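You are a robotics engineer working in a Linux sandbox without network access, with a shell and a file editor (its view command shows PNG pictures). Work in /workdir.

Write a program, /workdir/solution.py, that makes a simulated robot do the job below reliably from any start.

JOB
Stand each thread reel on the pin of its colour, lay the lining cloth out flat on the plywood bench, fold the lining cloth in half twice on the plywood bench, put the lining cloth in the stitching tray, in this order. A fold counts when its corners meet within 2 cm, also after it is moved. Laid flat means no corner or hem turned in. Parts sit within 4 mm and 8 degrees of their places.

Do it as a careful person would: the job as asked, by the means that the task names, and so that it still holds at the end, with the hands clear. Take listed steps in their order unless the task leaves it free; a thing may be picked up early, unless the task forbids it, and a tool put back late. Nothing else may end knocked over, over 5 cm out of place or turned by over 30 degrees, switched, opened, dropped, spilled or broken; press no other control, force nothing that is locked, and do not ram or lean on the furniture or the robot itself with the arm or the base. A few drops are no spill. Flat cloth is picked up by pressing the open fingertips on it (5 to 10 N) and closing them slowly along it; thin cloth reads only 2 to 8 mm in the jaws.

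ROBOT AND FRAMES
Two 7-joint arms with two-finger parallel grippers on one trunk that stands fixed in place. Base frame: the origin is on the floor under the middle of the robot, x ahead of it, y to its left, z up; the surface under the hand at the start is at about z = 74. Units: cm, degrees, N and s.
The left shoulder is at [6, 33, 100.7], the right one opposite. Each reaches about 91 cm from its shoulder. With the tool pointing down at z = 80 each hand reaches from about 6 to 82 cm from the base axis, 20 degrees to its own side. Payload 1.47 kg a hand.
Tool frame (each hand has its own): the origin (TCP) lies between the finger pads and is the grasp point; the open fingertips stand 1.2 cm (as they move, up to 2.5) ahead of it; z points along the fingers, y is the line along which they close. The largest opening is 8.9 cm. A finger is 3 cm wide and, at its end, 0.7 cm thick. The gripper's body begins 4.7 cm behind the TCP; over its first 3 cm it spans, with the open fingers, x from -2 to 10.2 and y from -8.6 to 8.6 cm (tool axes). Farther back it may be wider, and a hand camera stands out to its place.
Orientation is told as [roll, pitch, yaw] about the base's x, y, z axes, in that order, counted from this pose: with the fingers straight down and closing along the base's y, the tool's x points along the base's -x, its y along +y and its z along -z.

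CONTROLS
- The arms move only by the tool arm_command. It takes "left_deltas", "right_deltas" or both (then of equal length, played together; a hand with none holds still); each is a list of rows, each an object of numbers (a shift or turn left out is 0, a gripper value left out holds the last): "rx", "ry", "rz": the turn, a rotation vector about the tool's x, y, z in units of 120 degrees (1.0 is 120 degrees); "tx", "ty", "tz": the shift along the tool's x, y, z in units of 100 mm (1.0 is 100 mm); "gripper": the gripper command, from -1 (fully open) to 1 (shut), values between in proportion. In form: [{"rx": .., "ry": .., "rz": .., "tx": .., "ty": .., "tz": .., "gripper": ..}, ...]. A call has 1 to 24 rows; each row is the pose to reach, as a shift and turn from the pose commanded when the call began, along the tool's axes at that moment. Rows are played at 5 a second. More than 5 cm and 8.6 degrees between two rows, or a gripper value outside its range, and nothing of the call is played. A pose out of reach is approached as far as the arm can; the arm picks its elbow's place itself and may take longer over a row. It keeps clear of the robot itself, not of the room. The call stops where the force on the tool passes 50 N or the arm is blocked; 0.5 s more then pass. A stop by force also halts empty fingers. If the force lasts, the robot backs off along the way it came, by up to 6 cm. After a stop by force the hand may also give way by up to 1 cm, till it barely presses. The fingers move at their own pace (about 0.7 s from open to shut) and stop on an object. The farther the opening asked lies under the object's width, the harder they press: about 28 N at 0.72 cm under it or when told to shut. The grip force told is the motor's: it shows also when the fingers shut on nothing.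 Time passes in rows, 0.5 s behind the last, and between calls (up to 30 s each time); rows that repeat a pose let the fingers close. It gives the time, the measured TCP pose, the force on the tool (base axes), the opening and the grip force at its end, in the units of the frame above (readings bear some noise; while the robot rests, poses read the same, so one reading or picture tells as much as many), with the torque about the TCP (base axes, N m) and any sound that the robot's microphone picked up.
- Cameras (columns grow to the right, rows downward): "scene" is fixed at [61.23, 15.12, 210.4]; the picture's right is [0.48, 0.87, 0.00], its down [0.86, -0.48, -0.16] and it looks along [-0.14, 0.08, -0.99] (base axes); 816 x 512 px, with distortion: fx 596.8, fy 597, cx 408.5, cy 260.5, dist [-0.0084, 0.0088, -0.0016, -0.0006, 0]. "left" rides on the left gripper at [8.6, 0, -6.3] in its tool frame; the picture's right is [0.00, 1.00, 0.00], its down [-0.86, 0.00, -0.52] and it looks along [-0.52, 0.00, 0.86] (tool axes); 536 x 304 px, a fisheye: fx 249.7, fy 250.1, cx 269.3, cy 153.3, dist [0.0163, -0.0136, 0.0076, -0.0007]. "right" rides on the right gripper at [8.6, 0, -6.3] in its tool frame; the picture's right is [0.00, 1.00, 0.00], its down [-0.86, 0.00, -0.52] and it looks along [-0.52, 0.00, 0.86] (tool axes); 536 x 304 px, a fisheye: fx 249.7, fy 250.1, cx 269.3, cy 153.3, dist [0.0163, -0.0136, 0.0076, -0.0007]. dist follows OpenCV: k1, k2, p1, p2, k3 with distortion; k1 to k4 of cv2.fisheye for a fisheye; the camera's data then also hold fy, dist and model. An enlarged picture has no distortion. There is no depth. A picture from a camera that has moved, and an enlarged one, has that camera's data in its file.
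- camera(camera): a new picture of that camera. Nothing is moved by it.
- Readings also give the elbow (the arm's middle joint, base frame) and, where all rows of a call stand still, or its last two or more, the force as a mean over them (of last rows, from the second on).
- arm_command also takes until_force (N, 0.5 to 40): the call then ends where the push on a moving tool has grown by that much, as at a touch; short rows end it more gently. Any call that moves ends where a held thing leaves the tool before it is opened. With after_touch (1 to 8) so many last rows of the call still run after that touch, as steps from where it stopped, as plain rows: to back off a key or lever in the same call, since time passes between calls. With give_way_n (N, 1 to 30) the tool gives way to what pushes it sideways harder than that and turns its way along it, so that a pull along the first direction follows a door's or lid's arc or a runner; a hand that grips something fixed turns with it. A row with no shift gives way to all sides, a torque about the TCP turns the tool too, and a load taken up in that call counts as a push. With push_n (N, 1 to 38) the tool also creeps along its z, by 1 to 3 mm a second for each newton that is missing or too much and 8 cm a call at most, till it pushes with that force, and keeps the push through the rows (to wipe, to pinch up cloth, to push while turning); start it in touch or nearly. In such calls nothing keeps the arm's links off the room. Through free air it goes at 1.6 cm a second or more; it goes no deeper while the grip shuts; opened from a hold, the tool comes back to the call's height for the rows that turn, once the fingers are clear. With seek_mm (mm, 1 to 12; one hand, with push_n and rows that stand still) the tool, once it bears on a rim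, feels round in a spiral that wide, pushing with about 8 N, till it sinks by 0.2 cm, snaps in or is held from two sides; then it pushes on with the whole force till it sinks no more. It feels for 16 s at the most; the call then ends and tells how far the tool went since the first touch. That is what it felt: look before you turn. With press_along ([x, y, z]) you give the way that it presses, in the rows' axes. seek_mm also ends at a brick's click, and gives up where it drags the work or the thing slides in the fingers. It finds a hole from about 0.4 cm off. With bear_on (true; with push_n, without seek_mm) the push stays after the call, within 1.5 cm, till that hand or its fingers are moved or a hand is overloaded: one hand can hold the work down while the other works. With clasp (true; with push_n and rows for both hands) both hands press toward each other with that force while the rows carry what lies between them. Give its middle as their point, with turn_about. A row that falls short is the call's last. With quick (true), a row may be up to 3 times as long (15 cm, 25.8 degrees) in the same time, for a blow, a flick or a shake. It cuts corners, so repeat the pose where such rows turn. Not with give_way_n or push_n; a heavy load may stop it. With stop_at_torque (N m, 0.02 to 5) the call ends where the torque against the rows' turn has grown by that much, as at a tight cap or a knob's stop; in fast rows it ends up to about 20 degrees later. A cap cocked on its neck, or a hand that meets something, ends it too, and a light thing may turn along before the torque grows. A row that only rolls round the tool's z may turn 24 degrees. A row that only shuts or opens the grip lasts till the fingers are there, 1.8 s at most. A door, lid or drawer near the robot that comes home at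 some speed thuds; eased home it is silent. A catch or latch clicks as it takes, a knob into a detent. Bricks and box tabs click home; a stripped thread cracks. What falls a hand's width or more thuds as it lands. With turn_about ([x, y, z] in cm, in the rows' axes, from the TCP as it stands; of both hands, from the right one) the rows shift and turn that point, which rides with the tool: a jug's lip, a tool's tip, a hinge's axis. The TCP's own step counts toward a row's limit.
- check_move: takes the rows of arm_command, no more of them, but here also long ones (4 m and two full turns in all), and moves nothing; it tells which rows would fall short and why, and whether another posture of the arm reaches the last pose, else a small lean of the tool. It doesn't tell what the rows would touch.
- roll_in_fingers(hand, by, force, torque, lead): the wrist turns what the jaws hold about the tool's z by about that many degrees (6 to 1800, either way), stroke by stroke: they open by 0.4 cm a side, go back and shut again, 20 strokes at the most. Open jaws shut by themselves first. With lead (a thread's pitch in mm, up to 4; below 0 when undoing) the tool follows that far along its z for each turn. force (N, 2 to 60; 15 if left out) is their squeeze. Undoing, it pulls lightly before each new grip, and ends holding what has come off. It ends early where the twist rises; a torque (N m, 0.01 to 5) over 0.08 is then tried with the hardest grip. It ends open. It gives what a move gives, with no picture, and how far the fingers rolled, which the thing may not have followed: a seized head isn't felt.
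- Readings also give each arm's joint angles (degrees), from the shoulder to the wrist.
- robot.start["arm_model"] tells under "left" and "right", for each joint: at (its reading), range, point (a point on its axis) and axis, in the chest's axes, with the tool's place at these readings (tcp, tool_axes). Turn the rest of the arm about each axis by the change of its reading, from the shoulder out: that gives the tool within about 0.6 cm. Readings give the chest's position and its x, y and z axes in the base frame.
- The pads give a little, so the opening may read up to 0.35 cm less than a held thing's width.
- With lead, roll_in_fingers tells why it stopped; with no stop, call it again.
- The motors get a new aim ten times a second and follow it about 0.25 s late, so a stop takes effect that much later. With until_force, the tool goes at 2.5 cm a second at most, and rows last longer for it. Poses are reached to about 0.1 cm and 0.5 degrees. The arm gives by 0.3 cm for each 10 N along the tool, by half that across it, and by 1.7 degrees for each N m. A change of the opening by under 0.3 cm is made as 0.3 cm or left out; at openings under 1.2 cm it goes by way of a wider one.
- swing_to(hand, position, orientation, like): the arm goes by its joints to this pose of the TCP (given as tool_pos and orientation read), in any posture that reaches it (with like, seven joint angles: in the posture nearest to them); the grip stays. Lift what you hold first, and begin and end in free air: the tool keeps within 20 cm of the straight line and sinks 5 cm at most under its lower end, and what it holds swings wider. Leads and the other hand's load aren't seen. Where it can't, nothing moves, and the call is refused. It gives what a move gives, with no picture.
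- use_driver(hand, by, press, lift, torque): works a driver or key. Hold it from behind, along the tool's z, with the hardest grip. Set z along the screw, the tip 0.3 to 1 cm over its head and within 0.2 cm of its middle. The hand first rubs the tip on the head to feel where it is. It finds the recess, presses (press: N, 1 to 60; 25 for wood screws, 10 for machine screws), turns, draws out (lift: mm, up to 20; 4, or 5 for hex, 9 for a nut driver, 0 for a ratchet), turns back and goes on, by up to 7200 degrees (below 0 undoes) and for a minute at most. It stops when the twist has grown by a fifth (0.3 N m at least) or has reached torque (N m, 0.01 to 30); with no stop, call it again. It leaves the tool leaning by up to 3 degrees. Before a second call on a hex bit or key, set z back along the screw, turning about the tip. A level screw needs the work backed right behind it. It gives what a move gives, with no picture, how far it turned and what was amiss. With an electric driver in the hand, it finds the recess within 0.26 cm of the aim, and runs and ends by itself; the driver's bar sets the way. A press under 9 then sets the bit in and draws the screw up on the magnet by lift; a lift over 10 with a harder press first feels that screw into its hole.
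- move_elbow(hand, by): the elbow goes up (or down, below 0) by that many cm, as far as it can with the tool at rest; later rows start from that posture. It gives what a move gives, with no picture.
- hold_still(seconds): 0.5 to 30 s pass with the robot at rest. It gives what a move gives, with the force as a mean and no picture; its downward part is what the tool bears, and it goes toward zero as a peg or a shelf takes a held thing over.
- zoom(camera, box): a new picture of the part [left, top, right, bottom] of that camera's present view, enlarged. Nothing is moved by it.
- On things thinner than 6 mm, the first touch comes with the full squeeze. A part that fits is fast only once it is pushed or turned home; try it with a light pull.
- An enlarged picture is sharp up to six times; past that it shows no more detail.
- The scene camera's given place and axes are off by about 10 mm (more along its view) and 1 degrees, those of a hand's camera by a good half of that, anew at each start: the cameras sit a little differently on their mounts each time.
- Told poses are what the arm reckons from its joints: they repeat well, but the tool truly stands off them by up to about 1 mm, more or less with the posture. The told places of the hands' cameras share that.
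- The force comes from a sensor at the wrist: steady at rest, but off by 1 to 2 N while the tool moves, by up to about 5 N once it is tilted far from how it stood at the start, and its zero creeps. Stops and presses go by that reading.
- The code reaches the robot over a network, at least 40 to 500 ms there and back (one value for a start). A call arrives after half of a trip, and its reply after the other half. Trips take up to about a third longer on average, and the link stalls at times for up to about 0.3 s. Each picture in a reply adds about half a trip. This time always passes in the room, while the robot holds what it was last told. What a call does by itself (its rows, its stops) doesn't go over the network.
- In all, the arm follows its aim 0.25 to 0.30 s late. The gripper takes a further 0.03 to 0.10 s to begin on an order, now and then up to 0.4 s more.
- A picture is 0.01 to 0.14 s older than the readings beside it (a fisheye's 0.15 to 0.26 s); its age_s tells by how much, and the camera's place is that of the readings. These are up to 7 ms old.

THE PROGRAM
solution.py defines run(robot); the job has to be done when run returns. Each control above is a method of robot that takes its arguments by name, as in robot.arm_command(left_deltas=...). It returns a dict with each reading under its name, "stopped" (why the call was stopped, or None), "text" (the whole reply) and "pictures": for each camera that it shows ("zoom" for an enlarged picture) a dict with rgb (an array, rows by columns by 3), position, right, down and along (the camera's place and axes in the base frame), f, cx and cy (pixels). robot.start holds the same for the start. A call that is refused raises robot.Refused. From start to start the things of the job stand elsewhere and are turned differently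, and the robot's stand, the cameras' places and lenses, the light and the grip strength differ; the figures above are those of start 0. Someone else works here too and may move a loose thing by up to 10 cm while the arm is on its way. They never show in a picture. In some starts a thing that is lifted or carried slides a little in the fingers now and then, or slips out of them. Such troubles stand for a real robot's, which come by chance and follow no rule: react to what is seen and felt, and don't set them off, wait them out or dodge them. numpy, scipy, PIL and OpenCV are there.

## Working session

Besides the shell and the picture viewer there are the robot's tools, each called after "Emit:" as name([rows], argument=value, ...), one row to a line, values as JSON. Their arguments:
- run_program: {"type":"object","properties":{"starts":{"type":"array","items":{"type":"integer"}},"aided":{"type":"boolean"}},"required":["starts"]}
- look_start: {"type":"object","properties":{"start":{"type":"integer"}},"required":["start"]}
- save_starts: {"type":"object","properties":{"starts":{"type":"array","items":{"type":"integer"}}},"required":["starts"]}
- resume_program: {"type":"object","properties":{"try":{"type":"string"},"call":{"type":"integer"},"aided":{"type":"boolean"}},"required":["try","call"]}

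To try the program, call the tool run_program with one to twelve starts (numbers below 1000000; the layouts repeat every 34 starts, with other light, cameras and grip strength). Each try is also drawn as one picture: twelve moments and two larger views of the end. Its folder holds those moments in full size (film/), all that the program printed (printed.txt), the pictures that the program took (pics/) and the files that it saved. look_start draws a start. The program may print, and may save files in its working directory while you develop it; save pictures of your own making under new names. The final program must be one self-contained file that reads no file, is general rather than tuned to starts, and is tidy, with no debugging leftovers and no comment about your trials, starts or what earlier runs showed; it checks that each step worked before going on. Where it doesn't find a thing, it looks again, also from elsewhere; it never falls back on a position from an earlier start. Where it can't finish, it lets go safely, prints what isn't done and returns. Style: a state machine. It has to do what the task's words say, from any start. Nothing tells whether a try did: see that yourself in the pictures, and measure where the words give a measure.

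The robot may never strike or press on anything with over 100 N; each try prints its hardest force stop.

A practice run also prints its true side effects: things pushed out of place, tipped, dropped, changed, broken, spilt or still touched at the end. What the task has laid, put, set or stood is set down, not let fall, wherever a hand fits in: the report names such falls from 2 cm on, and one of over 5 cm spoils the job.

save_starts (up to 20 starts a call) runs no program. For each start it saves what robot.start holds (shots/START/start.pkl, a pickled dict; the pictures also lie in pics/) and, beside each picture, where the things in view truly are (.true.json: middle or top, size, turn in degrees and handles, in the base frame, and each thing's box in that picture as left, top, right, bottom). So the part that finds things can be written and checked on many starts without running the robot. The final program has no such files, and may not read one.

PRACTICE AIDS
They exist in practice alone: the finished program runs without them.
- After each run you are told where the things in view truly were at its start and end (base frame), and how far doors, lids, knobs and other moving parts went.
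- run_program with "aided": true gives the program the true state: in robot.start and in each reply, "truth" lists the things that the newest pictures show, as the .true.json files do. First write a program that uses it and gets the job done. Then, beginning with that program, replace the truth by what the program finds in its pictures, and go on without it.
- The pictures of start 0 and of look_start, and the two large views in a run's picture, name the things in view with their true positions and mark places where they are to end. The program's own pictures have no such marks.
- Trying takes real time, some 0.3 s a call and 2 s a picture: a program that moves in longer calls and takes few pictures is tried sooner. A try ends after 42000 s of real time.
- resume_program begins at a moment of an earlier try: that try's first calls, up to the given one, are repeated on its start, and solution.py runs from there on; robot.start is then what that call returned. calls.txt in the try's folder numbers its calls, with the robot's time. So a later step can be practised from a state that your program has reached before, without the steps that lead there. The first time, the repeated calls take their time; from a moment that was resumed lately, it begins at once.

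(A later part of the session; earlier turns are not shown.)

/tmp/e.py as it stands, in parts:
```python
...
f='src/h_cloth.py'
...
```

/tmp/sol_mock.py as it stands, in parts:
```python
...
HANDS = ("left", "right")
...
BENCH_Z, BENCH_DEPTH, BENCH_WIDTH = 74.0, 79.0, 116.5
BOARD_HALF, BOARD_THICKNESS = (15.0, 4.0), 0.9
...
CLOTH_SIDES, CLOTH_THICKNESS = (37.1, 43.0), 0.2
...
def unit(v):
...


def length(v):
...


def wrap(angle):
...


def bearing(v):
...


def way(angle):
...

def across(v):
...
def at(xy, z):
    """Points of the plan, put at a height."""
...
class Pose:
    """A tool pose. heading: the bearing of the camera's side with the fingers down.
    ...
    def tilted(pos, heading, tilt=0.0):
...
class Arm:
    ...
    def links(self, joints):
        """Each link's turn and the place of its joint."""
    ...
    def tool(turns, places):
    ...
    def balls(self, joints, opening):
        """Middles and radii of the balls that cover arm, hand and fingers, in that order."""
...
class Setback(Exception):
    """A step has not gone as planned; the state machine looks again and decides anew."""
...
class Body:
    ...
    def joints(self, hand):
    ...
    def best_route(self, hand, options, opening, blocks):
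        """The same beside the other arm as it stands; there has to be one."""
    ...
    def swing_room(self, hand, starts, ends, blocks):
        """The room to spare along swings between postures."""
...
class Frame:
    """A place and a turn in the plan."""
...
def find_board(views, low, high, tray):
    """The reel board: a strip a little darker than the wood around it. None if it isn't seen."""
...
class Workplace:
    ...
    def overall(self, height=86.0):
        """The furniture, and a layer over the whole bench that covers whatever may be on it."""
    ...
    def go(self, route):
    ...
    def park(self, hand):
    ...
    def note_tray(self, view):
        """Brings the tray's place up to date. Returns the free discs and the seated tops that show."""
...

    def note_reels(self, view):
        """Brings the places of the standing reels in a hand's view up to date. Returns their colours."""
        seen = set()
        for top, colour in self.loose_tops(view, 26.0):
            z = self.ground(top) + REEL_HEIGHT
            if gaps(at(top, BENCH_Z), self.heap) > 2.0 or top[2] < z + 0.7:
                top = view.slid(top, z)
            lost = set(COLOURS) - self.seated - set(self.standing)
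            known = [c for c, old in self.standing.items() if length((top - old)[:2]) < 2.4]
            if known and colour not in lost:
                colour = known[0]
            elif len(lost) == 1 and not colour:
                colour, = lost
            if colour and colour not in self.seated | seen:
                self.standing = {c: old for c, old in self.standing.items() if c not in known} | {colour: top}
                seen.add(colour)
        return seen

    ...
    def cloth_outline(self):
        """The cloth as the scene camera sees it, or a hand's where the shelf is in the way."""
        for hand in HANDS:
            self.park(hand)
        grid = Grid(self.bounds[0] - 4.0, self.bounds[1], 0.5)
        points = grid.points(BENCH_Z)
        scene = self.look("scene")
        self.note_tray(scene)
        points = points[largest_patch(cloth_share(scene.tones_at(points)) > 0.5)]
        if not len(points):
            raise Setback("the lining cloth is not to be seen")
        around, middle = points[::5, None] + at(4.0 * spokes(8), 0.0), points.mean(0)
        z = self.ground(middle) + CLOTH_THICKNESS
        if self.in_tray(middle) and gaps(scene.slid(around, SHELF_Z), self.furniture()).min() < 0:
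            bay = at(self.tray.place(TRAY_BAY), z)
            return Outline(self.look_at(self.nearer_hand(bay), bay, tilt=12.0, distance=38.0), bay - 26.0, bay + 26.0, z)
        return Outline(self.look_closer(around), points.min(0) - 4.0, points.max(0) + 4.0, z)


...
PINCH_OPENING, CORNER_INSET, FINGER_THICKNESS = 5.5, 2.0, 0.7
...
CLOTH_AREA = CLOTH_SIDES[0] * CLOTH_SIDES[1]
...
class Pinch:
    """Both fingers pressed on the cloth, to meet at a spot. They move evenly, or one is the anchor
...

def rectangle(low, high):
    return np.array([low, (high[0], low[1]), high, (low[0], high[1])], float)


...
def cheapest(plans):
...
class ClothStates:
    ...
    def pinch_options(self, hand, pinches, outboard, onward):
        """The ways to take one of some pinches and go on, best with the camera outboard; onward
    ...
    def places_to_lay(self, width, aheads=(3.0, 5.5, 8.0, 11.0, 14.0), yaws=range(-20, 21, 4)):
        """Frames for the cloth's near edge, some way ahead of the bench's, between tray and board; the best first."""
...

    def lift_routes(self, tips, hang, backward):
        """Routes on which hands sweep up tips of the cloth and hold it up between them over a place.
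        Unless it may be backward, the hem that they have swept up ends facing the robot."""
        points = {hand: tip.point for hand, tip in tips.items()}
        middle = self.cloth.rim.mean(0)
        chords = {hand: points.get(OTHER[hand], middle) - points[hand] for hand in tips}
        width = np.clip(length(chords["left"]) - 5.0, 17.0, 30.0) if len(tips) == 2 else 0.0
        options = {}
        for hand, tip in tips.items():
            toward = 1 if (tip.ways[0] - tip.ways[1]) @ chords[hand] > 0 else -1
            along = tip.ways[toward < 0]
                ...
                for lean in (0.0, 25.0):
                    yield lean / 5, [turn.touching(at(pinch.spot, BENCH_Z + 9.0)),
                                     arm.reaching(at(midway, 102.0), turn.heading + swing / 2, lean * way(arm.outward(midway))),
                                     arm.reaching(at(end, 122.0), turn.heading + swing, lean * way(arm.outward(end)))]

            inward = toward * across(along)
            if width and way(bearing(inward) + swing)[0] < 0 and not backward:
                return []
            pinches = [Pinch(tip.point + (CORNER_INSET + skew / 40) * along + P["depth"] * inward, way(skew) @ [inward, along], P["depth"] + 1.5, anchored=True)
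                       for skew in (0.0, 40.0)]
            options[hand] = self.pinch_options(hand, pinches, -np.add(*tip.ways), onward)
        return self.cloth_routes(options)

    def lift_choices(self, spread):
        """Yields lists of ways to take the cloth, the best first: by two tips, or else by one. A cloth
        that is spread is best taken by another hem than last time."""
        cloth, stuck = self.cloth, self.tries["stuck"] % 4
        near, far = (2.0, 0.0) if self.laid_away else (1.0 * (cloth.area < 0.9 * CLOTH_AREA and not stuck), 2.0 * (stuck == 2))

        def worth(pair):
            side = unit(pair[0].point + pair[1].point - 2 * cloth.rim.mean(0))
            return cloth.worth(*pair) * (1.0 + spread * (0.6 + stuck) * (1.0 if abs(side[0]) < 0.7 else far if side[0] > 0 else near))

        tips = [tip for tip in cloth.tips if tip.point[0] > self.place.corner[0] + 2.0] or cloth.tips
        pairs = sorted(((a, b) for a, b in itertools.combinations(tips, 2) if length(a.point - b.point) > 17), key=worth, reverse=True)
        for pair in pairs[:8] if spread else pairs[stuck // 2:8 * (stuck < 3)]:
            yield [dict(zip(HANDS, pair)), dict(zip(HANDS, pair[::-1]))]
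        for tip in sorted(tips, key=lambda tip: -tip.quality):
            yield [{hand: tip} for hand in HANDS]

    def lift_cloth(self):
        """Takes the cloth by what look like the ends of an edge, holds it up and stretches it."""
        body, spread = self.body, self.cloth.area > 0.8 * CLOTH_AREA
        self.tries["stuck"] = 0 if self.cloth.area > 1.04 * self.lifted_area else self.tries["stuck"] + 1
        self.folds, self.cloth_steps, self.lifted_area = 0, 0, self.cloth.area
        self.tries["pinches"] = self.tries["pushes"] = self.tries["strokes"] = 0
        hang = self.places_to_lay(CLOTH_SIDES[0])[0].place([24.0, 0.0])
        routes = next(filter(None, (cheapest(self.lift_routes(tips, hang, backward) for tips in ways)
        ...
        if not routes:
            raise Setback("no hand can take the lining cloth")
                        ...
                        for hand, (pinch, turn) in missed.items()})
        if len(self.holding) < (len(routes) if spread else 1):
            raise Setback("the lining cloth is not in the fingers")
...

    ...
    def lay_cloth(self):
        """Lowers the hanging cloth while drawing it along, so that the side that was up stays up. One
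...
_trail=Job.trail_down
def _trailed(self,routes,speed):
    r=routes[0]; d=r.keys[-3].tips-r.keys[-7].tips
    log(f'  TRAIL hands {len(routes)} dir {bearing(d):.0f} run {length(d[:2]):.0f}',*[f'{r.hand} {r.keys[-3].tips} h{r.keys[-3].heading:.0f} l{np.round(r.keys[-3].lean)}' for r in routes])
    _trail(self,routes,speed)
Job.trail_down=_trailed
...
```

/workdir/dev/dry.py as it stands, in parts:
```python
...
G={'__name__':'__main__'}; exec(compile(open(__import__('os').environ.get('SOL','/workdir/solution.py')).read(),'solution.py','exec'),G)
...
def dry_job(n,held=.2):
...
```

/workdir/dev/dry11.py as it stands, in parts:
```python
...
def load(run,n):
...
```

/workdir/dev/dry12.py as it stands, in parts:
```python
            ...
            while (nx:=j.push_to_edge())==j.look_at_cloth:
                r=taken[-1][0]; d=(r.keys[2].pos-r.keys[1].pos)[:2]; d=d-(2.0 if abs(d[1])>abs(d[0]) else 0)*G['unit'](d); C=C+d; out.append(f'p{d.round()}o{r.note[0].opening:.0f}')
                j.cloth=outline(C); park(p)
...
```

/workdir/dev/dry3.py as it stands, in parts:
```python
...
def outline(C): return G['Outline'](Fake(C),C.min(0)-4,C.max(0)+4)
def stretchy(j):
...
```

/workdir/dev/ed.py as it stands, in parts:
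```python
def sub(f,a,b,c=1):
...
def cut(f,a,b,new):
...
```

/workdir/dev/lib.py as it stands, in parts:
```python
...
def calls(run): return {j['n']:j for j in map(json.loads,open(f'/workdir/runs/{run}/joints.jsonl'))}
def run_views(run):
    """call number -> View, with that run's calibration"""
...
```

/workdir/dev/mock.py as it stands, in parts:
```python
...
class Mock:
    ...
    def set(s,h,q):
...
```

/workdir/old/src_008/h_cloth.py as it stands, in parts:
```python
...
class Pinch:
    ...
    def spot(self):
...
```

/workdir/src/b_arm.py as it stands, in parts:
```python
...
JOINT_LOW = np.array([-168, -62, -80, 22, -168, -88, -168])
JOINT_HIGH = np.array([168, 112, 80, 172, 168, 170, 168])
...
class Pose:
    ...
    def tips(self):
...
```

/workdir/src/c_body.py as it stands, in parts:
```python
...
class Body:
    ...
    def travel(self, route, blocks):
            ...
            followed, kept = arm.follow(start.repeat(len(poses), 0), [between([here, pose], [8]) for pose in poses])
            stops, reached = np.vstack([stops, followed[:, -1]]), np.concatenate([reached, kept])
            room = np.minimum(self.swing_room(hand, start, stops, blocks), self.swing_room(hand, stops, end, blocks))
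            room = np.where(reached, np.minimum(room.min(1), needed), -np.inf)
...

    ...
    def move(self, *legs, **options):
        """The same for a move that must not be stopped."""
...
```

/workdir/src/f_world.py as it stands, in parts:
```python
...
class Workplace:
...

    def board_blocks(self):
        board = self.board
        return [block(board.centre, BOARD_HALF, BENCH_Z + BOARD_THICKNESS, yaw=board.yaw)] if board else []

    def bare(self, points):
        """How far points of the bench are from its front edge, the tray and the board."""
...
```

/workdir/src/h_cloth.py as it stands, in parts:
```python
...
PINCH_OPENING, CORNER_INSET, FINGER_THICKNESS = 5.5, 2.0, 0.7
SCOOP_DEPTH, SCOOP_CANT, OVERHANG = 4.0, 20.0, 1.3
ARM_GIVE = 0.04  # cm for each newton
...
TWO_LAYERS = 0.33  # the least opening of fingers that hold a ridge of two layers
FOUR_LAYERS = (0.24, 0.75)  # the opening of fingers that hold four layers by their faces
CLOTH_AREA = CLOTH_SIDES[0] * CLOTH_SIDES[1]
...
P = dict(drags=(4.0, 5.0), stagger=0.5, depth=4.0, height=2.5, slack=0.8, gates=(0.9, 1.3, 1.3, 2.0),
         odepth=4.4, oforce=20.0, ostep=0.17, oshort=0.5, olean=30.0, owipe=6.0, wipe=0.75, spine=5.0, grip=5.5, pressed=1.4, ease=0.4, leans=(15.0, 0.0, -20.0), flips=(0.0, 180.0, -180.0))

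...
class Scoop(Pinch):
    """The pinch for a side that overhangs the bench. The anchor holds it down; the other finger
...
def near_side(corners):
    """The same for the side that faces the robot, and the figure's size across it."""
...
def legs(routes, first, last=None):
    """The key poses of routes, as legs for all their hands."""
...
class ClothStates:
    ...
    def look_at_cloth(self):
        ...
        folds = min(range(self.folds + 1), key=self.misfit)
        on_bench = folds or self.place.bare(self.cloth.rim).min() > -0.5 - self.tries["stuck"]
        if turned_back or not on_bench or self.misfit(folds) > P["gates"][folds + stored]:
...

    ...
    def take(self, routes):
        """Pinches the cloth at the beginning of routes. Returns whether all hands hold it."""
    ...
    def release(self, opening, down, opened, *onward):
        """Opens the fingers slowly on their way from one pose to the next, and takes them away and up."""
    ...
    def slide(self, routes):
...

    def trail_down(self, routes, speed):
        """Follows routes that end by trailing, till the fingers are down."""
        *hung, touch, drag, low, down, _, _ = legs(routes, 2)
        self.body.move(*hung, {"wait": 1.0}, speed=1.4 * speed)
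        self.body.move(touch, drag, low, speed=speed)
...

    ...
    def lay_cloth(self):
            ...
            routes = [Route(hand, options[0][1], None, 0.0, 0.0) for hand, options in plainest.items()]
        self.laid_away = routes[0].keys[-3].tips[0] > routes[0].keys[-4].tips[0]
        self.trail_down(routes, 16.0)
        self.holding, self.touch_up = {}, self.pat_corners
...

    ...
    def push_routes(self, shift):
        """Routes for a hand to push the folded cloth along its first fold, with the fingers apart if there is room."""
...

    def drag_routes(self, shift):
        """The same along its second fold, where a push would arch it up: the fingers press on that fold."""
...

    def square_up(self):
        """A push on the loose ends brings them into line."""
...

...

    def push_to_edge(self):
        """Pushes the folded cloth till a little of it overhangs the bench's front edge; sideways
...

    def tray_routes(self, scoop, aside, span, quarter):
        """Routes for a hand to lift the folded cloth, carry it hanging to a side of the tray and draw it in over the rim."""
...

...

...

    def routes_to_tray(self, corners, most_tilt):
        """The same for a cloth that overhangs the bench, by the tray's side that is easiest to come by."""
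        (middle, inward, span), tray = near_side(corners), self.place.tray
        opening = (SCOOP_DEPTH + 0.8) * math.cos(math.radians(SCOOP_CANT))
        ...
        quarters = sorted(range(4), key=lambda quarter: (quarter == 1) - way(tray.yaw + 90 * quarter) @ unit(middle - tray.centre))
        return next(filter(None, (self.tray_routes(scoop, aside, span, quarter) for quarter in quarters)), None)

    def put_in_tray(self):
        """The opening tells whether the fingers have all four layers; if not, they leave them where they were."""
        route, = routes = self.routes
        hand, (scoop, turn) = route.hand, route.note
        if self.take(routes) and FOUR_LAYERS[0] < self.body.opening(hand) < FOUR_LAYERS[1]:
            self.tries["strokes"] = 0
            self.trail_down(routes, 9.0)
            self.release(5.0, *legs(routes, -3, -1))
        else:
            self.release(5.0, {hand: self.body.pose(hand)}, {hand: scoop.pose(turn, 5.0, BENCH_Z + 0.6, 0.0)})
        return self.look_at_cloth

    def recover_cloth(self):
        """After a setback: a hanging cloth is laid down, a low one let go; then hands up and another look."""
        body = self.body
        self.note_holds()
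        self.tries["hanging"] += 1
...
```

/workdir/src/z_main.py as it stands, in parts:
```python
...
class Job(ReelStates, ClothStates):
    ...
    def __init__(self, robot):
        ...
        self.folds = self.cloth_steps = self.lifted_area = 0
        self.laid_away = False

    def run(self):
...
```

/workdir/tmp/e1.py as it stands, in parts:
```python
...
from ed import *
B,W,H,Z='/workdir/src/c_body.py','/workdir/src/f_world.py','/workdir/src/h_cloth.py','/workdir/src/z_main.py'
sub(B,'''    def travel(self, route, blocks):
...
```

```bash
cd /workdir; grep -n "travel\|\.go\b" dev/dry.py dev/mock*.py | head; sed -i "s#'/workdir/src/#'src/#g" tmp/e1.py; cat > dev/nw.py <<'E'
from why import *
m,j,p,C0=dry_job(34,.3)
L=[100.0, 26.6, -146.9, 148.2, 16.8, 55.6, -141.0]; R=[75.4, 35.1, -16.8, 78.8, 10.4, 67.5, 99.7]
b=j.body; p.corner=np.array([20.,-27.]); p.parkings={}
def reset():
    m.set('left',np.array(L)); m.set('right',np.array(R)); m.r['left_width']=5.52; j.body.readings.update(m.r)
def t(name,f):
    reset(); n=m.swings
    try: f(); print(name,'ok',b.joints('left').round(),m.swings-n)
    except G['Setback'] as e: print(name,e)
arm=b.arm['left']
for facing,reach in itertools.product((20,40,50,60),(25,30,36)):
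    pose=Pose.tilted(at(arm.shoulder[:2]+reach*way(facing),101),facing-15)
    reset()
    try: r=b.best_route('left',[(0,[pose])],8.9,p.overall())
    except G['Setback']: continue
    t(f'{facing} {reach}',lambda:p.go(r))
E
cd dev; SOL=/tmp/sol_mock.py python nw.py; cd ..; python tmp/e1.py; ./build.sh exp/dbg.py; cp solution.py /tmp/sol_mock.py; cd dev; echo; SOL=/tmp/sol_mock.py python nw.py
```

```text
dev/mock.py:35:            p.park(OTHER[h]);r=j.reel_route(h,p.standing[j.colour],j.tilt,REEL_OPENING);p.go(r)
dev/mock.py:36:            r=j.pin_route(h,j.tilt) if j.spot is None else j.reel_route(h,j.spot,j.tilt,REEL_OPENING);p.go(r);p.standing[j.colour]=j.spot
20 25 no clear way for the left arm
20 30 ok [-68. -46.  36. 140.  25.  81. -41.] 2
20 36 ok [-20. -23.   0. 132.   0.  71. -15.] 2
40 25 no clear way for the left arm
40 30 ok [-88. -46.  36. 140.  25.  81. -41.] 2
40 36 ok [-40. -23.   0. 132.   0.  71. -15.] 2
50 30 ok [-50. -35.   0. 141.  -0.  74. -15.] 2
50 36 ok [-50. -23.   0. 132.   0.  71. -15.] 2
60 25 no clear way for the left arm
60 30 no clear way for the left arm
60 36 ok [-60. -23.   0. 132.  -0.  71. -15.] 2

20 25 no clear way for the left arm
20 30 ok [-68. -46.  36. 140.  25.  81. -41.] 2
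20 36 ok [-20. -23.   0. 132.   0.  71. -15.] 2
40 25 no clear way for the left arm
40 30 ok [-88. -46.  36. 140.  25.  81. -41.] 2
40 36 ok [-40. -23.   0. 132.   0.  71. -15.] 2
50 30 ok [-50. -35.   0. 141.  -0.  74. -15.] 2
50 36 ok [-50. -23.   0. 132.   0.  71. -15.] 2
60 25 no clear way for the left arm
60 30 no clear way for the left arm
60 36 ok [-60. -23.   0. 132.  -0.  71. -15.] 2
```

```bash
cd /workdir/dev; cat >> nw.py <<'E'
pose=Pose.tilted(at(arm.shoulder[:2]+30*way(60),101),45); reset(); r=b.best_route('left',[(0,[pose])],8.9,p.overall())
S=np.array(L); E=r.postures[0]; print(E.round())
Q=np.linspace(S,E,9); mid,rad=arm.balls(Q,5.5)
print(arm.tool(*arm.links(Q))[0].round())
for k,bl in enumerate(p.overall()): print(k,(G['gaps'](mid,[bl])-rad-b.MARGINS).min(1).round(1))
import itertools
off=np.zeros((27,7)); off[:,[0,1,3]]=list(itertools.product((0,-25,25),repeat=3))
st=(S+E)/2+off
print(np.minimum(b.swing_room('left',S[None],st,p.overall()).min(1),b.swing_room('left',st,E[None],p.overall()).min(1)).round(1))
E
SOL=/tmp/sol_mock.py python nw.py | tail -28
```

```text
50 36 ok [-50. -23.   0. 132.   0.  71. -15.] 2
60 25 no clear way for the left arm
60 30 no clear way for the left arm
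60 36 ok [-60. -23.   0. 132.  -0.  71. -15.] 2
[-60. -35.   0. 141.   0.  74. -15.]
[[ 29.  57.  91.]
 [ 26.  56.  86.]
 [ 24.  54.  82.]
 [ 24.  52.  81.]
 [ 25.  52.  82.]
 [ 26.  53.  86.]
 [ 26.  55.  91.]
 [ 24.  57.  96.]
 [ 21.  59. 101.]]
0 [25.  23.2 21.3 20.3 19.4 18.7 18.8 20.5 20.8]
1 [59.1 58.5 59.  59.7 60.5 60.9 61.7 64.2 67.5]
2 [49.8 51.4 53.2 55.4 56.9 58.5 57.6 56.3 55.5]
3 [85.8 84.4 86.1 89.7 91.5 89.5 88.  87.  86.7]
4 [79.7 78.6 80.4 84.1 85.7 83.8 82.2 81.3 81.2]
5 [73.8 72.9 75.  78.7 80.2 78.3 76.8 76.  75.9]
6 [67.2 68.2 69.8 71.4 71.4 71.9 74.4 75.3 74.5]
7 [61.5 62.7 64.4 66.1 67.  67.6 69.9 68.8 68. ]
8 [56.1 57.5 59.4 61.2 62.8 63.8 63.9 62.6 61.8]
9 [4.1 4.1 4.1 4.1 4.1 4.1 4.1 4.1 4.1]
10 [14.7 18.9 18.6 17.3 16.8 17.2 18.  16.2 11. ]
11 [ 8.1  8.1  8.8 10.1 10.4  6.2  2.7  1.2  2.6]
12 [ 2.7 -3.4 -7.3 -7.3 -7.4 -3.9  1.3  5.5  5.5]
[-7.4 -0.5 -7.6 -9.1 -3.3 -7.7 -8.  -1.1 -8.2 -4.6 -0.5 -5.9 -6.6 -4.5 -6.1 -5.2  0.4 -6.  -8.8 -0.5 -8.2 -9.3 -3.3 -9.3 -8.9 -1.1 -9.8]
```

```bash
cd /workdir; cp old/src_074/c_body.py src/c_body.py; cat > tmp/e2.py <<'E'
import sys; sys.path.insert(0,'/workdir/dev')
from ed import *
B,W,H,Z='src/c_body.py','src/f_world.py','src/h_cloth.py','src/z_main.py'
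sub(B,'''            stops, reached = np.vstack([stops, followed[:, -1]]), np.concatenate([reached, kept])
''','''            halfway = (start + end) / 2 + list(itertools.product(*[(0.0, -20.0, 20.0) if k in (0, 1, 3) else (0.0,) for k in range(7)]))
            stops = np.vstack([stops, followed[:, -1], halfway])
            reached = np.concatenate([reached, kept, ((halfway > JOINT_LOW) & (halfway < JOINT_HIGH)).all(1)])
''')
# forward push
cut(H,'    def drag_routes(self, shift):','    def square_up(self):','')
cut(H,'    def push_to_edge(self):','    def tray_routes(self','''    def scoop_for(self, corners, most_tilt=28.0):
        """The scoop for the folded cloth's near side, toward its loose ends, which would flip over if they hung free."""
        middle, inward, span = near_side(corners)
        aside = -(self.cloth.area / span / 2 - P["grip"]) * np.sign(across(inward) @ self.toward_fold) * across(inward)
        opening = (SCOOP_DEPTH + 0.8) * math.cos(math.radians(SCOOP_CANT))
        return Scoop(middle + aside + SCOOP_DEPTH * inward, inward, opening, 6.0, most_tilt=most_tilt), aside, span

    def push_to_edge(self):
        """Pushes the folded cloth till a little of it overhangs the bench's front edge; sideways
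        first, if no hand could take it from there to the tray. Part of a push only dents it."""
        cloth, place = self.cloth, self.place
        scoop = self.scoop_for(cloth.corners)[0]
        inward = scoop.sweep
        short = (scoop.spot[0] + 1.5 * abs(inward[1]) - place.corner[0] + OVERHANG) / inward[0] - SCOOP_DEPTH
        ahead = -short * inward * (short > 0.5)
        self.tries["pushes"] += 1
        for most_tilt, by in itertools.product((7.0, 28.0), sorted(range(-24, 25, 4), key=abs)):
            aside = by * across(inward)
            lane = cloth.rim[::8, None] + [aside / 2, aside, aside + ahead / 2, aside + ahead]
            is_free = place.bare(np.maximum(lane, place.corner + [1.0, 0.0])).min() > -0.5
            self.routes = is_free and self.routes_to_tray(cloth.corners + aside + ahead, most_tilt)
            if self.routes:
                break
        if not self.routes or self.tries["pushes"] > 8:
            return self.lift_cloth
        if not by and not ahead.any():
            return self.put_in_tray
        shift = aside if by else ahead
        routes = self.push_routes(shift + (P["dent"] + 0.2 * self.tries["pushes"]) * unit(shift))
        if not routes:
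            return self.lift_cloth
        self.slide(routes)
        return self.look_at_cloth

''')
cut(H,'        (middle, inward, span), tray = near_side(corners), self.place.tray','        return next(filter(None, (self.tray_routes(','''        (scoop, aside, span), tray = self.scoop_for(corners, most_tilt), self.place.tray
        quarters = sorted(range(4), key=lambda quarter: (quarter == 1) - way(tray.yaw + 90 * quarter) @ unit(scoop.spot - tray.centre))
''')
sub(H,'OVERHANG = 4.0, 20.0, 1.3','OVERHANG = 4.0, 20.0, 1.4')
sub(H,'spine=5.0','dent=1.3')
cut(H,'    def put_in_tray(self):','    def recover_cloth','''    def put_in_tray(self):
        """The opening tells whether the fingers have all four layers; if not, they leave them where they were."""
        route, = routes = self.routes
        hand, (scoop, turn) = route.hand, route.note
        if self.take(routes) and self.body.opening(hand) < FOUR_LAYERS[1]:
            self.body.move(*legs(routes, 2, 4), speed=8.0)
            if self.body.opening(hand) > FOUR_LAYERS[0]:
                self.tries["strokes"] = 0
                self.trail_down(routes, 9.0, 4)
                self.release(5.0, *legs(routes, -3, -1))
                return self.look_at_cloth
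            self.body.move(*legs(routes, 2, 3), speed=6.0)
        self.release(5.0, {hand: self.body.pose(hand)}, {hand: scoop.pose(turn, 5.0, BENCH_Z + 0.6, 0.0)})
        return self.look_at_cloth

''')
sub(H,'FOUR_LAYERS = (0.24, 0.75)','FOUR_LAYERS = (0.27, 0.8)')
cut(H,'    def trail_down(self','        self.body.move(*hung','''    def trail_down(self, routes, speed, first=2):
        """Follows routes that end by trailing, till the fingers are down."""
        *hung, touch, drag, low, down, _, _ = legs(routes, first)
        self.trailed = unit((routes[0].keys[-4].tips - routes[0].keys[-3].tips)[:2])
''')
sub(H,"        self.laid_away = routes[0].keys[-3].tips[0] > routes[0].keys[-4].tips[0]\n","")
sub(Z,"        self.laid_away = False\n","        self.trailed = way(0.0)\n")
sub(H,"> -0.5 - self.tries[\"stuck\"]","> -1.0 - self.tries[\"stuck\"]")
sub(W,"BENCH_Z + BOARD_THICKNESS, yaw=board.yaw)] if board","BENCH_Z + BOARD_THICKNESS, yaw=board.yaw, rounding=margin)] if board")
sub(W,"    def board_blocks(self):","    def board_blocks(self, margin=0.0):")
E
python tmp/e2.py; grep -n "board_blocks\|laid_away" src/*.py; sed -n 70,100p src/g_reels.py; grep -n "FINGER_BALLS = " -A4 src/b_arm.py
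```

```text
src/f_world.py:62:        blocks += [block(pin, top=PIN_TOP_Z, rounding=0.3) for pin in self.tray.place(PINS)] + self.board_blocks()
src/f_world.py:68:    def board_blocks(self, margin=0.0):
src/f_world.py:74:        blocks = [block(self.tray.centre, TRAY_HALF, yaw=self.tray.yaw, rounding=0.5), *self.board_blocks()]
src/h_cloth.py:339:        near, far = (2.0, 0.0) if self.laid_away else (1.0 * (cloth.area < 0.9 * CLOTH_AREA and not stuck), 2.0 * (stuck == 2))
            grip = Pose.tilted(top, outward + turn, tilt)
            above = grip.at_height(TRAVEL_Z).shifted(-stand_off * way(grip.heading))
            options.append((abs(turn) * (0.1 + max(tilt, 0) / 100), [above, grip.raised(7.5), grip]))
        return self.free_route(hand, options, opening)

    def pin_route(self, hand, tilt):
        return self.reel_route(hand, self.place.seat(self.colour), tilt, RELEASE_OPENING, max(0.0, 1.0 + tilt / 10))

    def bare_spots(self):
        """Where the top of a reel may be on bare bench between the arms, the handiest places first."""
        place = self.place
        spots = Grid(place.corner + 7.0, place.bounds[1] - 10.0, 3.0).points(BENCH_Z + 0.5).reshape(-1, 3)
        blocks = place.blocks(but=self.colour) + [block(place.tray.centre, TRAY_HALF, yaw=place.tray.yaw)]
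        if place.board:
            blocks.append(block(place.board.centre, BOARD_HALF, yaw=place.board.yaw))
        free = gaps(spots, blocks)
        reach = np.max([length(spots[:, :2] - arm.shoulder[:2]) for arm in self.body.arm.values()], 0)
        edge = spots[:, 0] - place.corner[0]
        cost = np.maximum(reach - 62, 0) + 3 * np.maximum(9 - free, 0) + np.maximum(18 - edge, 0) + reach / 50
        return [at(spots[k], BENCH_Z + REEL_HEIGHT) for k in np.argsort(cost) if free[k] > 4.0][:90:5]

    def plan_reel(self):
        """Chooses hand, grip and goal: the pin if that hand reaches it, else a spot for the next grip."""
        top = self.place.standing[self.colour]
        grips = [(hand, tilt) for tilt in GRIP_TILTS for hand in HANDS]
        pinning = [grip for grip in grips if self.pin_route(*grip)]
        taking = [(hand, tilt) for hand, tilt in grips if self.reel_route(hand, top, tilt, REEL_OPENING)]
        for hand, tilt in taking:
            if (hand, tilt) in pinning:
                self.hand, self.tilt, self.spot = hand, tilt, None
                return self.take_reel
24:FINGER_BALLS = np.array([
25-    [1.05, 0.35, 0.5, 0.55], [-1.05, 0.35, 0.5, 0.55], [0, 0.35, 0.5, 0.55],
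26-    [0.9, 0.6, 1.9, 0.75], [-0.9, 0.6, 1.9, 0.75], [0.7, 0.9, 3.4, 1.0], [-0.7, 0.9, 3.4, 1.0],
27-    [0, 1.3, 4.9, 1.5], [0.9, 2.6, 6.2, 1.6], [-0.9, 2.6, 6.2, 1.6]])
28-
```

```bash
cd /workdir; sed -i 's/ + self.board_blocks()$/ + self.board_blocks(0.8)/' src/f_world.py; grep -n "board_blocks" src/*.py; cat dev/lk.py | head -50; ls runs/074_start32/pics | tail -5
```

```text
src/f_world.py:62:        blocks += [block(pin, top=PIN_TOP_Z, rounding=0.3) for pin in self.tray.place(PINS)] + self.board_blocks(0.8)
src/f_world.py:68:    def board_blocks(self, margin=0.0):
src/f_world.py:74:        blocks = [block(self.tray.centre, TRAY_HALF, yaw=self.tray.yaw, rounding=0.5), *self.board_blocks()]
"""lk.py NNN start#n ... : pictures of looks"""
from lib import *
from PIL import Image
args=[a for a in sys.argv[2:] if '=' not in a]; kw=dict(a.split('=') for a in sys.argv[2:] if '=' in a)
S=int(kw.get('size',330)); C=int(kw.get('cols',6)); ims=[]; VV={}
for a in args:
    st,n=a.split('#'); V=VV.get(st) or VV.setdefault(st,run_views(f'{sys.argv[1]}_start{st}'))
    n=max(k for k in V.ns if k<=int(n) and V.J[k]['control']=='zoom' and V.J[k]['args']['camera']=='scene'); v=V[n]
    g=Grid((15,-70),(105,70),.5); P=g.points(74.2); P=P[largest_patch(cloth_share(v.tones_at(P))>.5)][:,:2]
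    c=(P.min(0)+P.max(0))/2; h=(P.max(0)-P.min(0)).max()/2+2
    g=Grid(c-h,c+h,2*h/S); px=np.nan_to_num(v.pixels(g.points(74.2)),nan=-5).astype(np.float32)
    im=cv2.remap(v.rgb,px,None,cv2.INTER_LINEAR)[:S,:S].copy()
    for t in V.J[n].get('truth',[]):
        if t['name']=='lining cloth':
            for p in t['own_corners']: cv2.circle(im,tuple(((np.array(p[:2])-g.low)/g.cell).astype(int)[::-1].tolist()),3,(0,255,255),1)
    im=np.ascontiguousarray(im[::-1,::-1]); cv2.putText(im,a,(S//2-30,S//2),0,.5,(255,255,255),1); ims.append(im)
while len(ims)%C: ims.append(ims[0]*0)
Image.fromarray(np.vstack([np.hstack(ims[i:i+C]) for i in range(0,len(ims),C)])).save('/workdir/tmp/a.png')
224_zoom.png
239_scene.json
239_scene.png
240_zoom.json
240_zoom.png
```

```bash
cd /workdir/dev; grep -n "def run_views" -B2 -A28 lib.py | head -70; cat > bd.py <<'E'
from lib import *
import json,time
for st in (5,9,12,18,23,27,30,32,34,37,49,65):
    V=run_views(f'074_start{st}'); M=json.load(open(f'/workdir/runs/074_start{st}/calib.json')); c=np.array(M['corner']); tray=Frame(np.array(M['tray'][:2]),M['tray'][2])
    ns=[k for k in V.ns if V.J[k]['control']=='camera' and V.J[k]['args']['camera']=='scene'][-12::3]; o=[]
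    for n in ns:
        t0=time.process_time(); b=find_board([V[n]],c,c+[79,116.5],tray); T=[t for t in V.J[n]['truth'] if t['name']=='reel board']
        o.append('None' if not b else f"{length(b.centre-T[0]['centre'][:2]):.1f}/{wrap(2*(b.yaw-T[0]['yaw']-90))/2:.0f}" if T else '?')
    T=[t for t in V.J[ns[0]]['truth'] if t['name']=='reel board']
    print(st,'calib',f"{length(np.array(M['board'][:2])-T[0]['centre'][:2]):.1f}" if T and M['board'] else None,o,f'{time.process_time()-t0:.2f}s')
E
python bd.py
```

```text
5-np.set_printoptions(precision=2,suppress=True,linewidth=170)
6-def calls(run): return {j['n']:j for j in map(json.loads,open(f'/workdir/runs/{run}/joints.jsonl'))}
7:def run_views(run):
8-    """call number -> View, with that run's calibration"""
9-    D=f'/workdir/runs/{run}'; J=calls(run); cal=json.load(open(D+'/calib.json')) if os.path.exists(D+'/calib.json') else None
10-    cams={c:Camera(c,loadpic(f'{D}/pics/000_{c}.png')) for c in('scene','left','right')}
11-    if cal:
12-        for c in cams: cams[c].error=np.array((cal['cams'][c][0]+[0])[:7])
13-    fs=sorted((f for f in glob.glob(D+'/pics/*.png') if not os.path.basename(f).startswith('000')),key=lambda f:int(os.path.basename(f).split('_')[0]))
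14-    ns=[n for n,j in J.items() if j['control'] in('camera','zoom')][:len(fs)]
15-    class L(dict):
16-        def __missing__(s,n):
17-            v=View(cams[n],loadpic(f'{D}/pics/000_{n}.png')) if isinstance(n,str) else View(cams[J[n]['args']['camera']],loadpic(fs[ns.index(n)])); s[n]=v
18-            prev=[j for k,j in J.items() if not isinstance(n,str) and k<n and 'left_width' in j]
19-            if prev:
20-                for h in HANDS:
21-                    c,r=Arm(h,[0,0,100.7]).balls(np.array([prev[-1][h+'_joint angles']]),prev[-1][h+'_width']); v.balls+=list(zip(c[0],r))
22-            return v
23-    V=L(); V.ns=ns; V.J=J; V.cams=cams; V.cal=cal; return V
5 calib 0.9 ['0.6/1', '0.6/1', '0.6/1', '0.6/1'] 0.24s
9 calib 0.6 ['0.9/-2', '0.9/1', '0.9/-2', '0.9/-2'] 0.21s
12 calib 0.6 ['0.6/0', '0.6/0', '0.6/0', '0.6/0'] 0.25s
18 calib 2.0 ['0.8/-1', '0.8/-1', '0.7/-1', '1.0/-5'] 0.25s
23 calib 0.5 ['0.9/-3', '0.6/0', '0.6/0', '0.6/0'] 0.22s
27 calib 0.6 ['0.8/-1', '0.8/-1', '0.8/-1', '0.8/-1'] 0.25s
30 calib 0.4 ['102.9/88', '0.9/1', '0.9/1', '0.9/1'] 0.24s
32 calib 0.5 ['0.2/-1', '0.2/-1', '1.5/2', '0.6/-1'] 0.24s
34 calib 0.4 ['0.6/0', '0.6/0', '0.6/0', '0.6/0'] 0.25s
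37 calib 0.4 ['0.9/0', '0.9/0', '0.9/0', '0.9/0'] 0.22s
49 calib 0.7 ['1.2/2', '1.2/-1'] 0.21s
65 calib 0.8 ['0.8/1', '0.8/1', '0.8/1', '0.8/1'] 0.21s
```

```bash
cd /workdir; cat > tmp/e3.py <<'E'
import sys; sys.path.insert(0,'/workdir/dev')
from ed import *
B,W,H,Z='src/c_body.py','src/f_world.py','src/h_cloth.py','src/z_main.py'
sub(W,'self.board_blocks(0.8)','self.board_blocks(1.2)')
sub(W,'''    def note_reels(self, view):''','''    def note_board(self, view):
        board = self.board and find_board([view], *self.bounds, self.tray)
        if board and 1.5 < length(board.centre - self.board.centre) < 12.0:
            self.board = board

    def note_reels(self, view):''')
sub(W,'''        self.note_tray(scene)
        points = points''','''        self.note_tray(scene)
        self.note_board(scene)
        points = points''')
sub(H,'''    def lift_routes(self, tips, hang, backward):
        """Routes on which hands sweep up tips of the cloth and hold it up between them over a place.
        Unless it may be backward, the hem that they have swept up ends facing the robot."""''','''    def lift_routes(self, tips, top_layer, hang, backward):
        """Routes on which hands sweep up tips of the cloth, or pinch only their top layer, and hold it
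        up between them over a place. Unless it may be backward, the hem that they hold ends facing the robot."""''')
cut(H,'            pinches = [Pinch(tip.point + (CORNER_INSET + skew','            options[hand] = self.pinch_options(hand, pinches, -np.add','''            sweeps = [(tip.point + (CORNER_INSET + skew / 40) * along + P["depth"] * inward, way(skew) @ [inward, along]) for skew in (0.0, 40.0)]
            pinches = [Pinch(spot + 0.5 * along, sweep, 5.0) if top_layer else Pinch(spot, sweep, P["depth"] + 1.5, anchored=True) for spot, sweep in sweeps]
''')
cut(H,'    def lift_choices(self, spread):','        if not routes:\n            raise Setback("no hand can take','''    def lift_choices(self, spread, stuck):
        """Yields lists of ways to take the cloth, the best first: by two tips, or else by one. A cloth
        that is spread, or has not opened further, is best taken by another side than last time."""
        cloth, laid_away = self.cloth, self.trailed[0] < 0
        if spread:
            same = cloth.area < 0.9 * CLOTH_AREA and not stuck and not laid_away
            liking = (0.6 + stuck) * np.array([same, 1.0, 2.0 * (laid_away or stuck == 2)])
        else:
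            liking = {1: (0.0, 0.5, 3.0), 2: (0.0, 3.0, 0.5)}.get(stuck, (0.0, 0.0, 0.0))

        def worth(pair):
            side = (pair[0].point + pair[1].point) / 2 - cloth.rim.mean(0)
            return cloth.worth(*pair) * (1.0 + (length(side) > 4.0) * liking[np.digitize(unit(side) @ self.trailed, (-0.7, 0.7))])

        tips = [tip for tip in cloth.tips if tip.point[0] > self.place.corner[0] + 2.0] or cloth.tips
        pairs = sorted(((a, b) for a, b in itertools.combinations(tips, 2) if length(a.point - b.point) > 17), key=worth, reverse=True)
        for pair in pairs[:8] if spread or stuck < 4 else []:
            yield [dict(zip(HANDS, pair)), dict(zip(HANDS, pair[::-1]))]
        for tip in sorted(tips, key=lambda tip: -tip.quality):
            yield [{hand: tip} for hand in HANDS]

    def lift_cloth(self):
        """Takes the cloth by what look like the ends of an edge, holds it up and stretches it. If it
        may lie double, every other try takes only the top layer."""
        body, area = self.body, self.cloth.area
        self.tries["stuck"] = 1 if self.folds else 0 if area > 1.04 * self.lifted_area else self.tries["stuck"] + 1
        self.folds, self.cloth_steps, self.lifted_area = 0, 0, area
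        self.tries["pinches"] = self.tries["pushes"] = self.tries["strokes"] = 0
        spread, stuck = area > 0.8 * CLOTH_AREA, self.tries["stuck"] % 5
        hang = self.places_to_lay(CLOTH_SIDES[0])[0].place([24.0, 0.0])
        routes = next(filter(None, (cheapest(self.lift_routes(tips, stuck % 2 and not spread, hang, backward) for tips in ways)
                                    for ways in self.lift_choices(spread, stuck) for backward in (False, True))), None)
''')
sub(H,'(len(routes) if spread else 1)','(len(routes) if area > 0.33 * CLOTH_AREA else 1)')
sub('exp/dbg.py','''def _trailed(self,routes,speed):''','''def _trailed(self,routes,*a):''')
sub('exp/dbg.py','''    _trail(self,routes,speed)''','''    _trail(self,routes,*a)''')
E
python tmp/e3.py; ./build.sh exp/dbg.py; cp solution.py /tmp/sol_mock.py; cd dev; SOL=/tmp/sol_mock.py python nw.py | head -11; sed -i 's/d=d-(2.0 if abs(d\[1\])>abs(d\[0\]) else 0)\*G/d=d-2.3*G/' dry12.py; SOL=/tmp/sol_mock.py python dry12.py 9 32 12 | cut -c1-420; cat par.sh; cat dry.py | cut -c1-220 | head -50
```

```text
20 25 no clear way for the left arm
20 30 ok [-68. -46.  36. 140.  25.  81. -41.] 2
20 36 ok [-20. -23.   0. 132.   0.  71. -15.] 2
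40 25 no clear way for the left arm
40 30 ok [-88. -46.  36. 140.  25.  81. -41.] 2
40 36 ok [-40. -23.   0. 132.   0.  71. -15.] 2
50 30 ok [-50. -35.   0. 141.  -0.  74. -15.] 2
50 36 ok [-50. -23.   0. 132.   0.  71. -15.] 2
60 25 no clear way for the left arm
60 30 no clear way for the left arm
60 36 ok [-60. -23.   0. 132.  -0.  71. -15.] 2
9 | 25 | patlrll(2s) | f1D n1 [41.  0.]/90 free4(0s) | f2 14 l l0 room1.3 | sq8 | p[-7. -0.]o8 | D r l7 room1.0 top94 sw-74(1s) | f2 -14 l l0 room2.3 | sq8 | p[-7. -0.]o8 | D r l0 room0.9 top94 sw-74(1s)
32 | 25 | patrlll(1s) | f1D n1 [39. 28.]/90 free1(1s) | Setback('NOF2') | Setback('NOF2')
12 | 25 | patlrrl(1s) | f1D n1 [41.  1.]/90 free5(1s) | f2 14 r l0 room4.1 | sq8 | p[-0.  4.]o8 | p[-7. -0.]o8 | D r l0 room0.3 top101 sw-101(6s) | f2 -14 l l0 room3.5 | sq8 | p[-7. -0.]o8 | D r l7 room0.9 top94 sw79(1s)
#!/bin/bash
# run a script over layouts 0..33 on two cores
cd /workdir/dev; export OMP_NUM_THREADS=1 OPENBLAS_NUM_THREADS=1
timeout 400 python $1 $(seq 0 16) > ../tmp/m1 2>&1 &
timeout 400 python $1 $(seq 17 33) > ../tmp/m2 2>&1; wait; cat ../tmp/m1 ../tmp/m2
"""runs solution.py's fold state on a kinematic mock with a fake flat cloth"""
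from mock import *
import mock
os.makedirs('/workdir/tmp/dry',exist_ok=True); os.chdir('/workdir/tmp/dry')
G={'__name__':'__main__'}; exec(compile(open(__import__('os').environ.get('SOL','/workdir/solution.py')).read(),'solution.py','exec'),G)
class M(Mock):
    def reply(s): return {**s.r,'text':'','pictures':{}}
    def move_elbow(s,**a): Mock.move_elbow(s,**a); s.fix(); return s.reply()
    def swing_to(s,**a): Mock.swing_to(s,**a); s.fix(); return s.reply()
    def fix(s):
        for k,v in s.r.items():
            if isinstance(v,np.ndarray): s.r[k]=v.tolist()
    def hold_still(s,seconds): return s.reply()
    def camera(s,camera): return {**s.reply(),'pictures':s.start['pictures']}
    def arm_command(s,**a):
        for h in HANDS:
            q=np.array([s.r[h+'_joint angles']],float); arm=s.arm[h]; p,A=arm.tool(*arm.links(q))
            for r in a.get(h+'_deltas',[]):
                for _ in range(6): q,_m=arm.step_toward(q,p+A@(10*np.array([r['tx'],r['ty'],r['tz']])),A@turning(120*np.array([r['rx'],r['ry'],r['rz']])))
                if 'gripper' in r: s.r[h+'_width']=max(s.held,(1-r['gripper'])*4.45)
            s.set(h,q[0])
        s.fix(); return s.reply()
def dry_job(n,held=.2):
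    m=M(n); m.held=held; j=G['Job'](m); p=j.place; _,_,q=true_job(n)
    p.tray,p.board,p.seated=q.tray,q.board,set(COLOURS); p.corner=np.array(thing(m.T,'plywood bench')[0]['top'][:2])-[39.5,58.25];p.doubt=0
    f=j.places_to_lay(37.1)[0]; C=at(f.place([[0,18.5],[0,-18.5],[43,-18.5],[43,18.5]]),74.1)
    m.r['truth']=[dict(name='lining cloth',own_corners=C.tolist(),lies_open=1,top_z=74.3)]
    return m,j,p,C
if __name__=='__main__':
    m,j,p,C=dry_job(1); print(j.fold_cloth()); print(open('trials.jsonl').read()[:900])
```

```bash
cd /workdir; sed -i 's/self.board_blocks(1.2)/self.board_blocks(0.5)/' src/f_world.py; python - <<'E'
import sys; sys.path.insert(0,'/workdir/dev')
from ed import *
sub('src/c_body.py','[(0.0, -20.0, 20.0) if k in (0, 1, 3) else (0.0,) for k in range(7)]','[(0.0, -28.0, 28.0) if k in (0, 1, 3) else (0.0,) for k in range(7)]')
E
./build.sh exp/dbg.py; cp solution.py /tmp/sol_mock.py; cd dev; SOL=/tmp/sol_mock.py python nw.py | head -11; SOL=/tmp/sol_mock.py python dry12.py 32 18 | cut -c1-420
cat > dry14.py <<'E'
"""re-lifts of strips and packets on the mock"""
from why import *
for n in map(int,sys.argv[1:]):
    m,j,p,C0=dry_job(n,.2); stretchy(j); out=[n]; c=j.places_to_lay(37.1)[0].place([12,0])
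    for half in ((10.8,18.5),(10.8,9.3)):
        j.folds=1; j.trailed=way(180)
        for k in range(5):
            j.cloth=outline(c+G['rectangle'](-np.array(half),half)); park(p); j.holding={}; t0=time.process_time()
            try:
                j.lift_cloth(); s=' '.join(f'{(g[0].spot-c).round()}{"S" if g[0].anchored else "T"}' for g in j.holding.values()); j.lay_cloth(); out.append(f'{j.tries["stuck"]} {s} {bearing(j.trailed):.0f} {time.process_time()-t0:.0f}s')
            except G['Setback'] as e: out.append(repr(e))
    print(*out,sep=' | ')
E
SOL=/tmp/sol_mock.py python dry14.py 9 32
```

```text
20 25 no clear way for the left arm
20 30 ok [-68. -46.  36. 140.  25.  81. -41.] 2
20 36 ok [-20. -23.   0. 132.   0.  71. -15.] 2
40 25 no clear way for the left arm
40 30 ok [-88. -46.  36. 140.  25.  81. -41.] 2
40 36 ok [-40. -23.   0. 132.   0.  71. -15.] 2
50 30 ok [-50. -35.   0. 141.  -0.  74. -15.] 2
50 36 ok [-50. -23.   0. 132.   0.  71. -15.] 2
60 25 ok [-60. -47.   0. 148.   0.  79. -15.] 2
60 30 ok [-60. -35.   0. 141.   0.  74. -15.] 2
60 36 ok [-60. -23.   0. 132.  -0.  71. -15.] 2
32 | 25 | patrlll(1s) | f1D n1 [39. 28.]/90 free1(1s) | Setback('NOF2') | Setback('NOF2')
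18 | 25 | patlrrl(2s) | f1D n1 [41.  9.]/90 free1(1s) | f2 -14 l l0 room1.0 | sqNONE | p[ 0. -4.]o0 | p[-7. -0.]o8 | D r l0 room0.4 top94 sw63(3s) | f2 -14 l l0 room1.0 | sqNONE | p[ 0. -4.]o0 | p[-7. -0.]o8 | D r l0 room0.4 top94 sw63(3s)
9 | 1 [ -7. -16.]T [-7. 16.]T 0 1s | 2 [  7. -16.]S [ 7. 16.]S 180 1s | 3 [ -7. -16.]T [-7. 16.]T 0 1s | 4 [ -7. -16.]S 0 1s | 5 [ -7. -16.]S [-7. 16.]S 0 1s | 1 [-7. -7.]T [-7.  7.]T 0 1s | 2 [ 9. -5.]S [-9. -5.]S 0 2s | 3 [-8. -5.]T [8. 5.]T 0 1s | 4 [-9. -5.]S 180 1s | 5 [-9. -5.]S [9. 5.]S 0 1s
32 | 1 [ -7. -16.]T [-7. 16.]T 4 1s | 2 [  7. -16.]S [ 7. 16.]S -176 1s | 3 [ -7. -16.]T [-7. 16.]T 4 1s | 4 [ -7. -16.]S 4 1s | 5 [ -7. -16.]S [-7. 16.]S 4 1s | 1 [-7. -7.]T [-7.  7.]T 4 5s | 2 [-8.  5.]S [9. 5.]S 180 6s | 3 [-8. -5.]T [8. 5.]T -176 4s | 4 [-9. -5.]S 4 3s | 5 [-9. -5.]S [9. 5.]S -176 4s
```

```bash
cd /workdir; sed 's/self.board_blocks(0.5)/self.board_blocks(0.0)/' solution.py > /tmp/sol_mock0.py; cd dev; SOL=/tmp/sol_mock0.py python dry12.py 32 | cut -c1-420; python - <<'E'
import os; os.environ['SOL']='/tmp/sol_mock.py'
from why import *
m,j,p,C0=dry_job(32,.3); print(p.tray,p.board,p.corner)
E
python fr.py 2>&1 | head -3; cd ..; ls runs/074_start32/film | head -20
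```

```text
32 | 25 | patrlll(1s) | f1D n1 [39. 28.]/90 free1(0s) | f2 14 l l16 room0.0 | sqNONE | p[-5. -0.]o8 | D r l7 room0.2 top94 sw7(1s) | f2 14 l l16 room0.0 | sqNONE | p[-5. -0.]o8 | D r l7 room0.2 top94 sw7(1s)
Frame(centre=array([ 53. , -10.6]), yaw=7.0) Frame(centre=array([47.3, 54. ]), yaw=4.0) [ 25.   -42.55]
--- 0
Traceback (most recent call last):
  File "/workdir/dev/fr.py", line 10, in <module>
00_0s.png
01_24s.png
02_53s.png
03_77s.png
04_111s.png
05_142s.png
06_196s.png
07_243s.png
08_327s.png
09_401s.png
10_460s.png
11_482s.png
```

```bash
cd /workdir/dev; sed -i "s|f\"{length(b.centre-T\[0\]\['centre'\]\[:2\]):.1f}/|f\"{Frame(b.centre,wrap(2*b.yaw)/2).local(np.array(T[0]['centre'][:2])).round(1)}/|" bd.py; sed -i 's/\[-12::3\]/[-12::6]/' bd.py; python bd.py; python - <<'E'
from lib import *
J=calls('074_start32'); print([t for t in J[max(J)]['truth'] if 'board' in t['name']])
E
```

```text
5 calib 0.9 ['[-0.6 -0.2]/1', '[-0.6 -0.2]/1'] 0.22s
9 calib 0.6 ['[-0.6 -0.7]/-2', '[-0.6 -0.7]/-2'] 0.21s
12 calib 0.6 ['[-0.6  0.2]/0', '[-0.6  0.2]/0'] 0.23s
18 calib 2.0 ['[-0.8 -0.3]/-1', '[-0.7  0.2]/-1'] 0.24s
23 calib 0.5 ['[-0.5 -0.7]/-3', '[-0.5  0.4]/0'] 0.23s
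27 calib 0.6 ['[-0.6  0.6]/-1', '[-0.6  0.6]/-1'] 0.23s
30 calib 0.4 ['[-93.4 -43.2]/88', '[-0.2  0.9]/1'] 0.20s
32 calib 0.5 ['[-0.2  0. ]/-1', '[-0.4 -1.5]/2'] 0.23s
34 calib 0.4 ['[-0.5  0.5]/0', '[-0.5  0.5]/0'] 0.21s
37 calib 0.4 ['[-0.9  0.3]/0', '[-0.9  0.3]/0'] 0.22s
49 calib 0.7 ['[-1.1  0.5]/2'] 0.22s
65 calib 0.8 ['[-0.7 -0.4]/1', '[-0.7 -0.4]/1'] 0.20s
[{'name': 'reel board', 'centre': [47.4, 50.3, 74.4], 'size': [8.0, 30.0, 0.9], 'yaw': -77.0, 'tilt': 0, 'foot_top_z': [74.0, 74.9]}]
```

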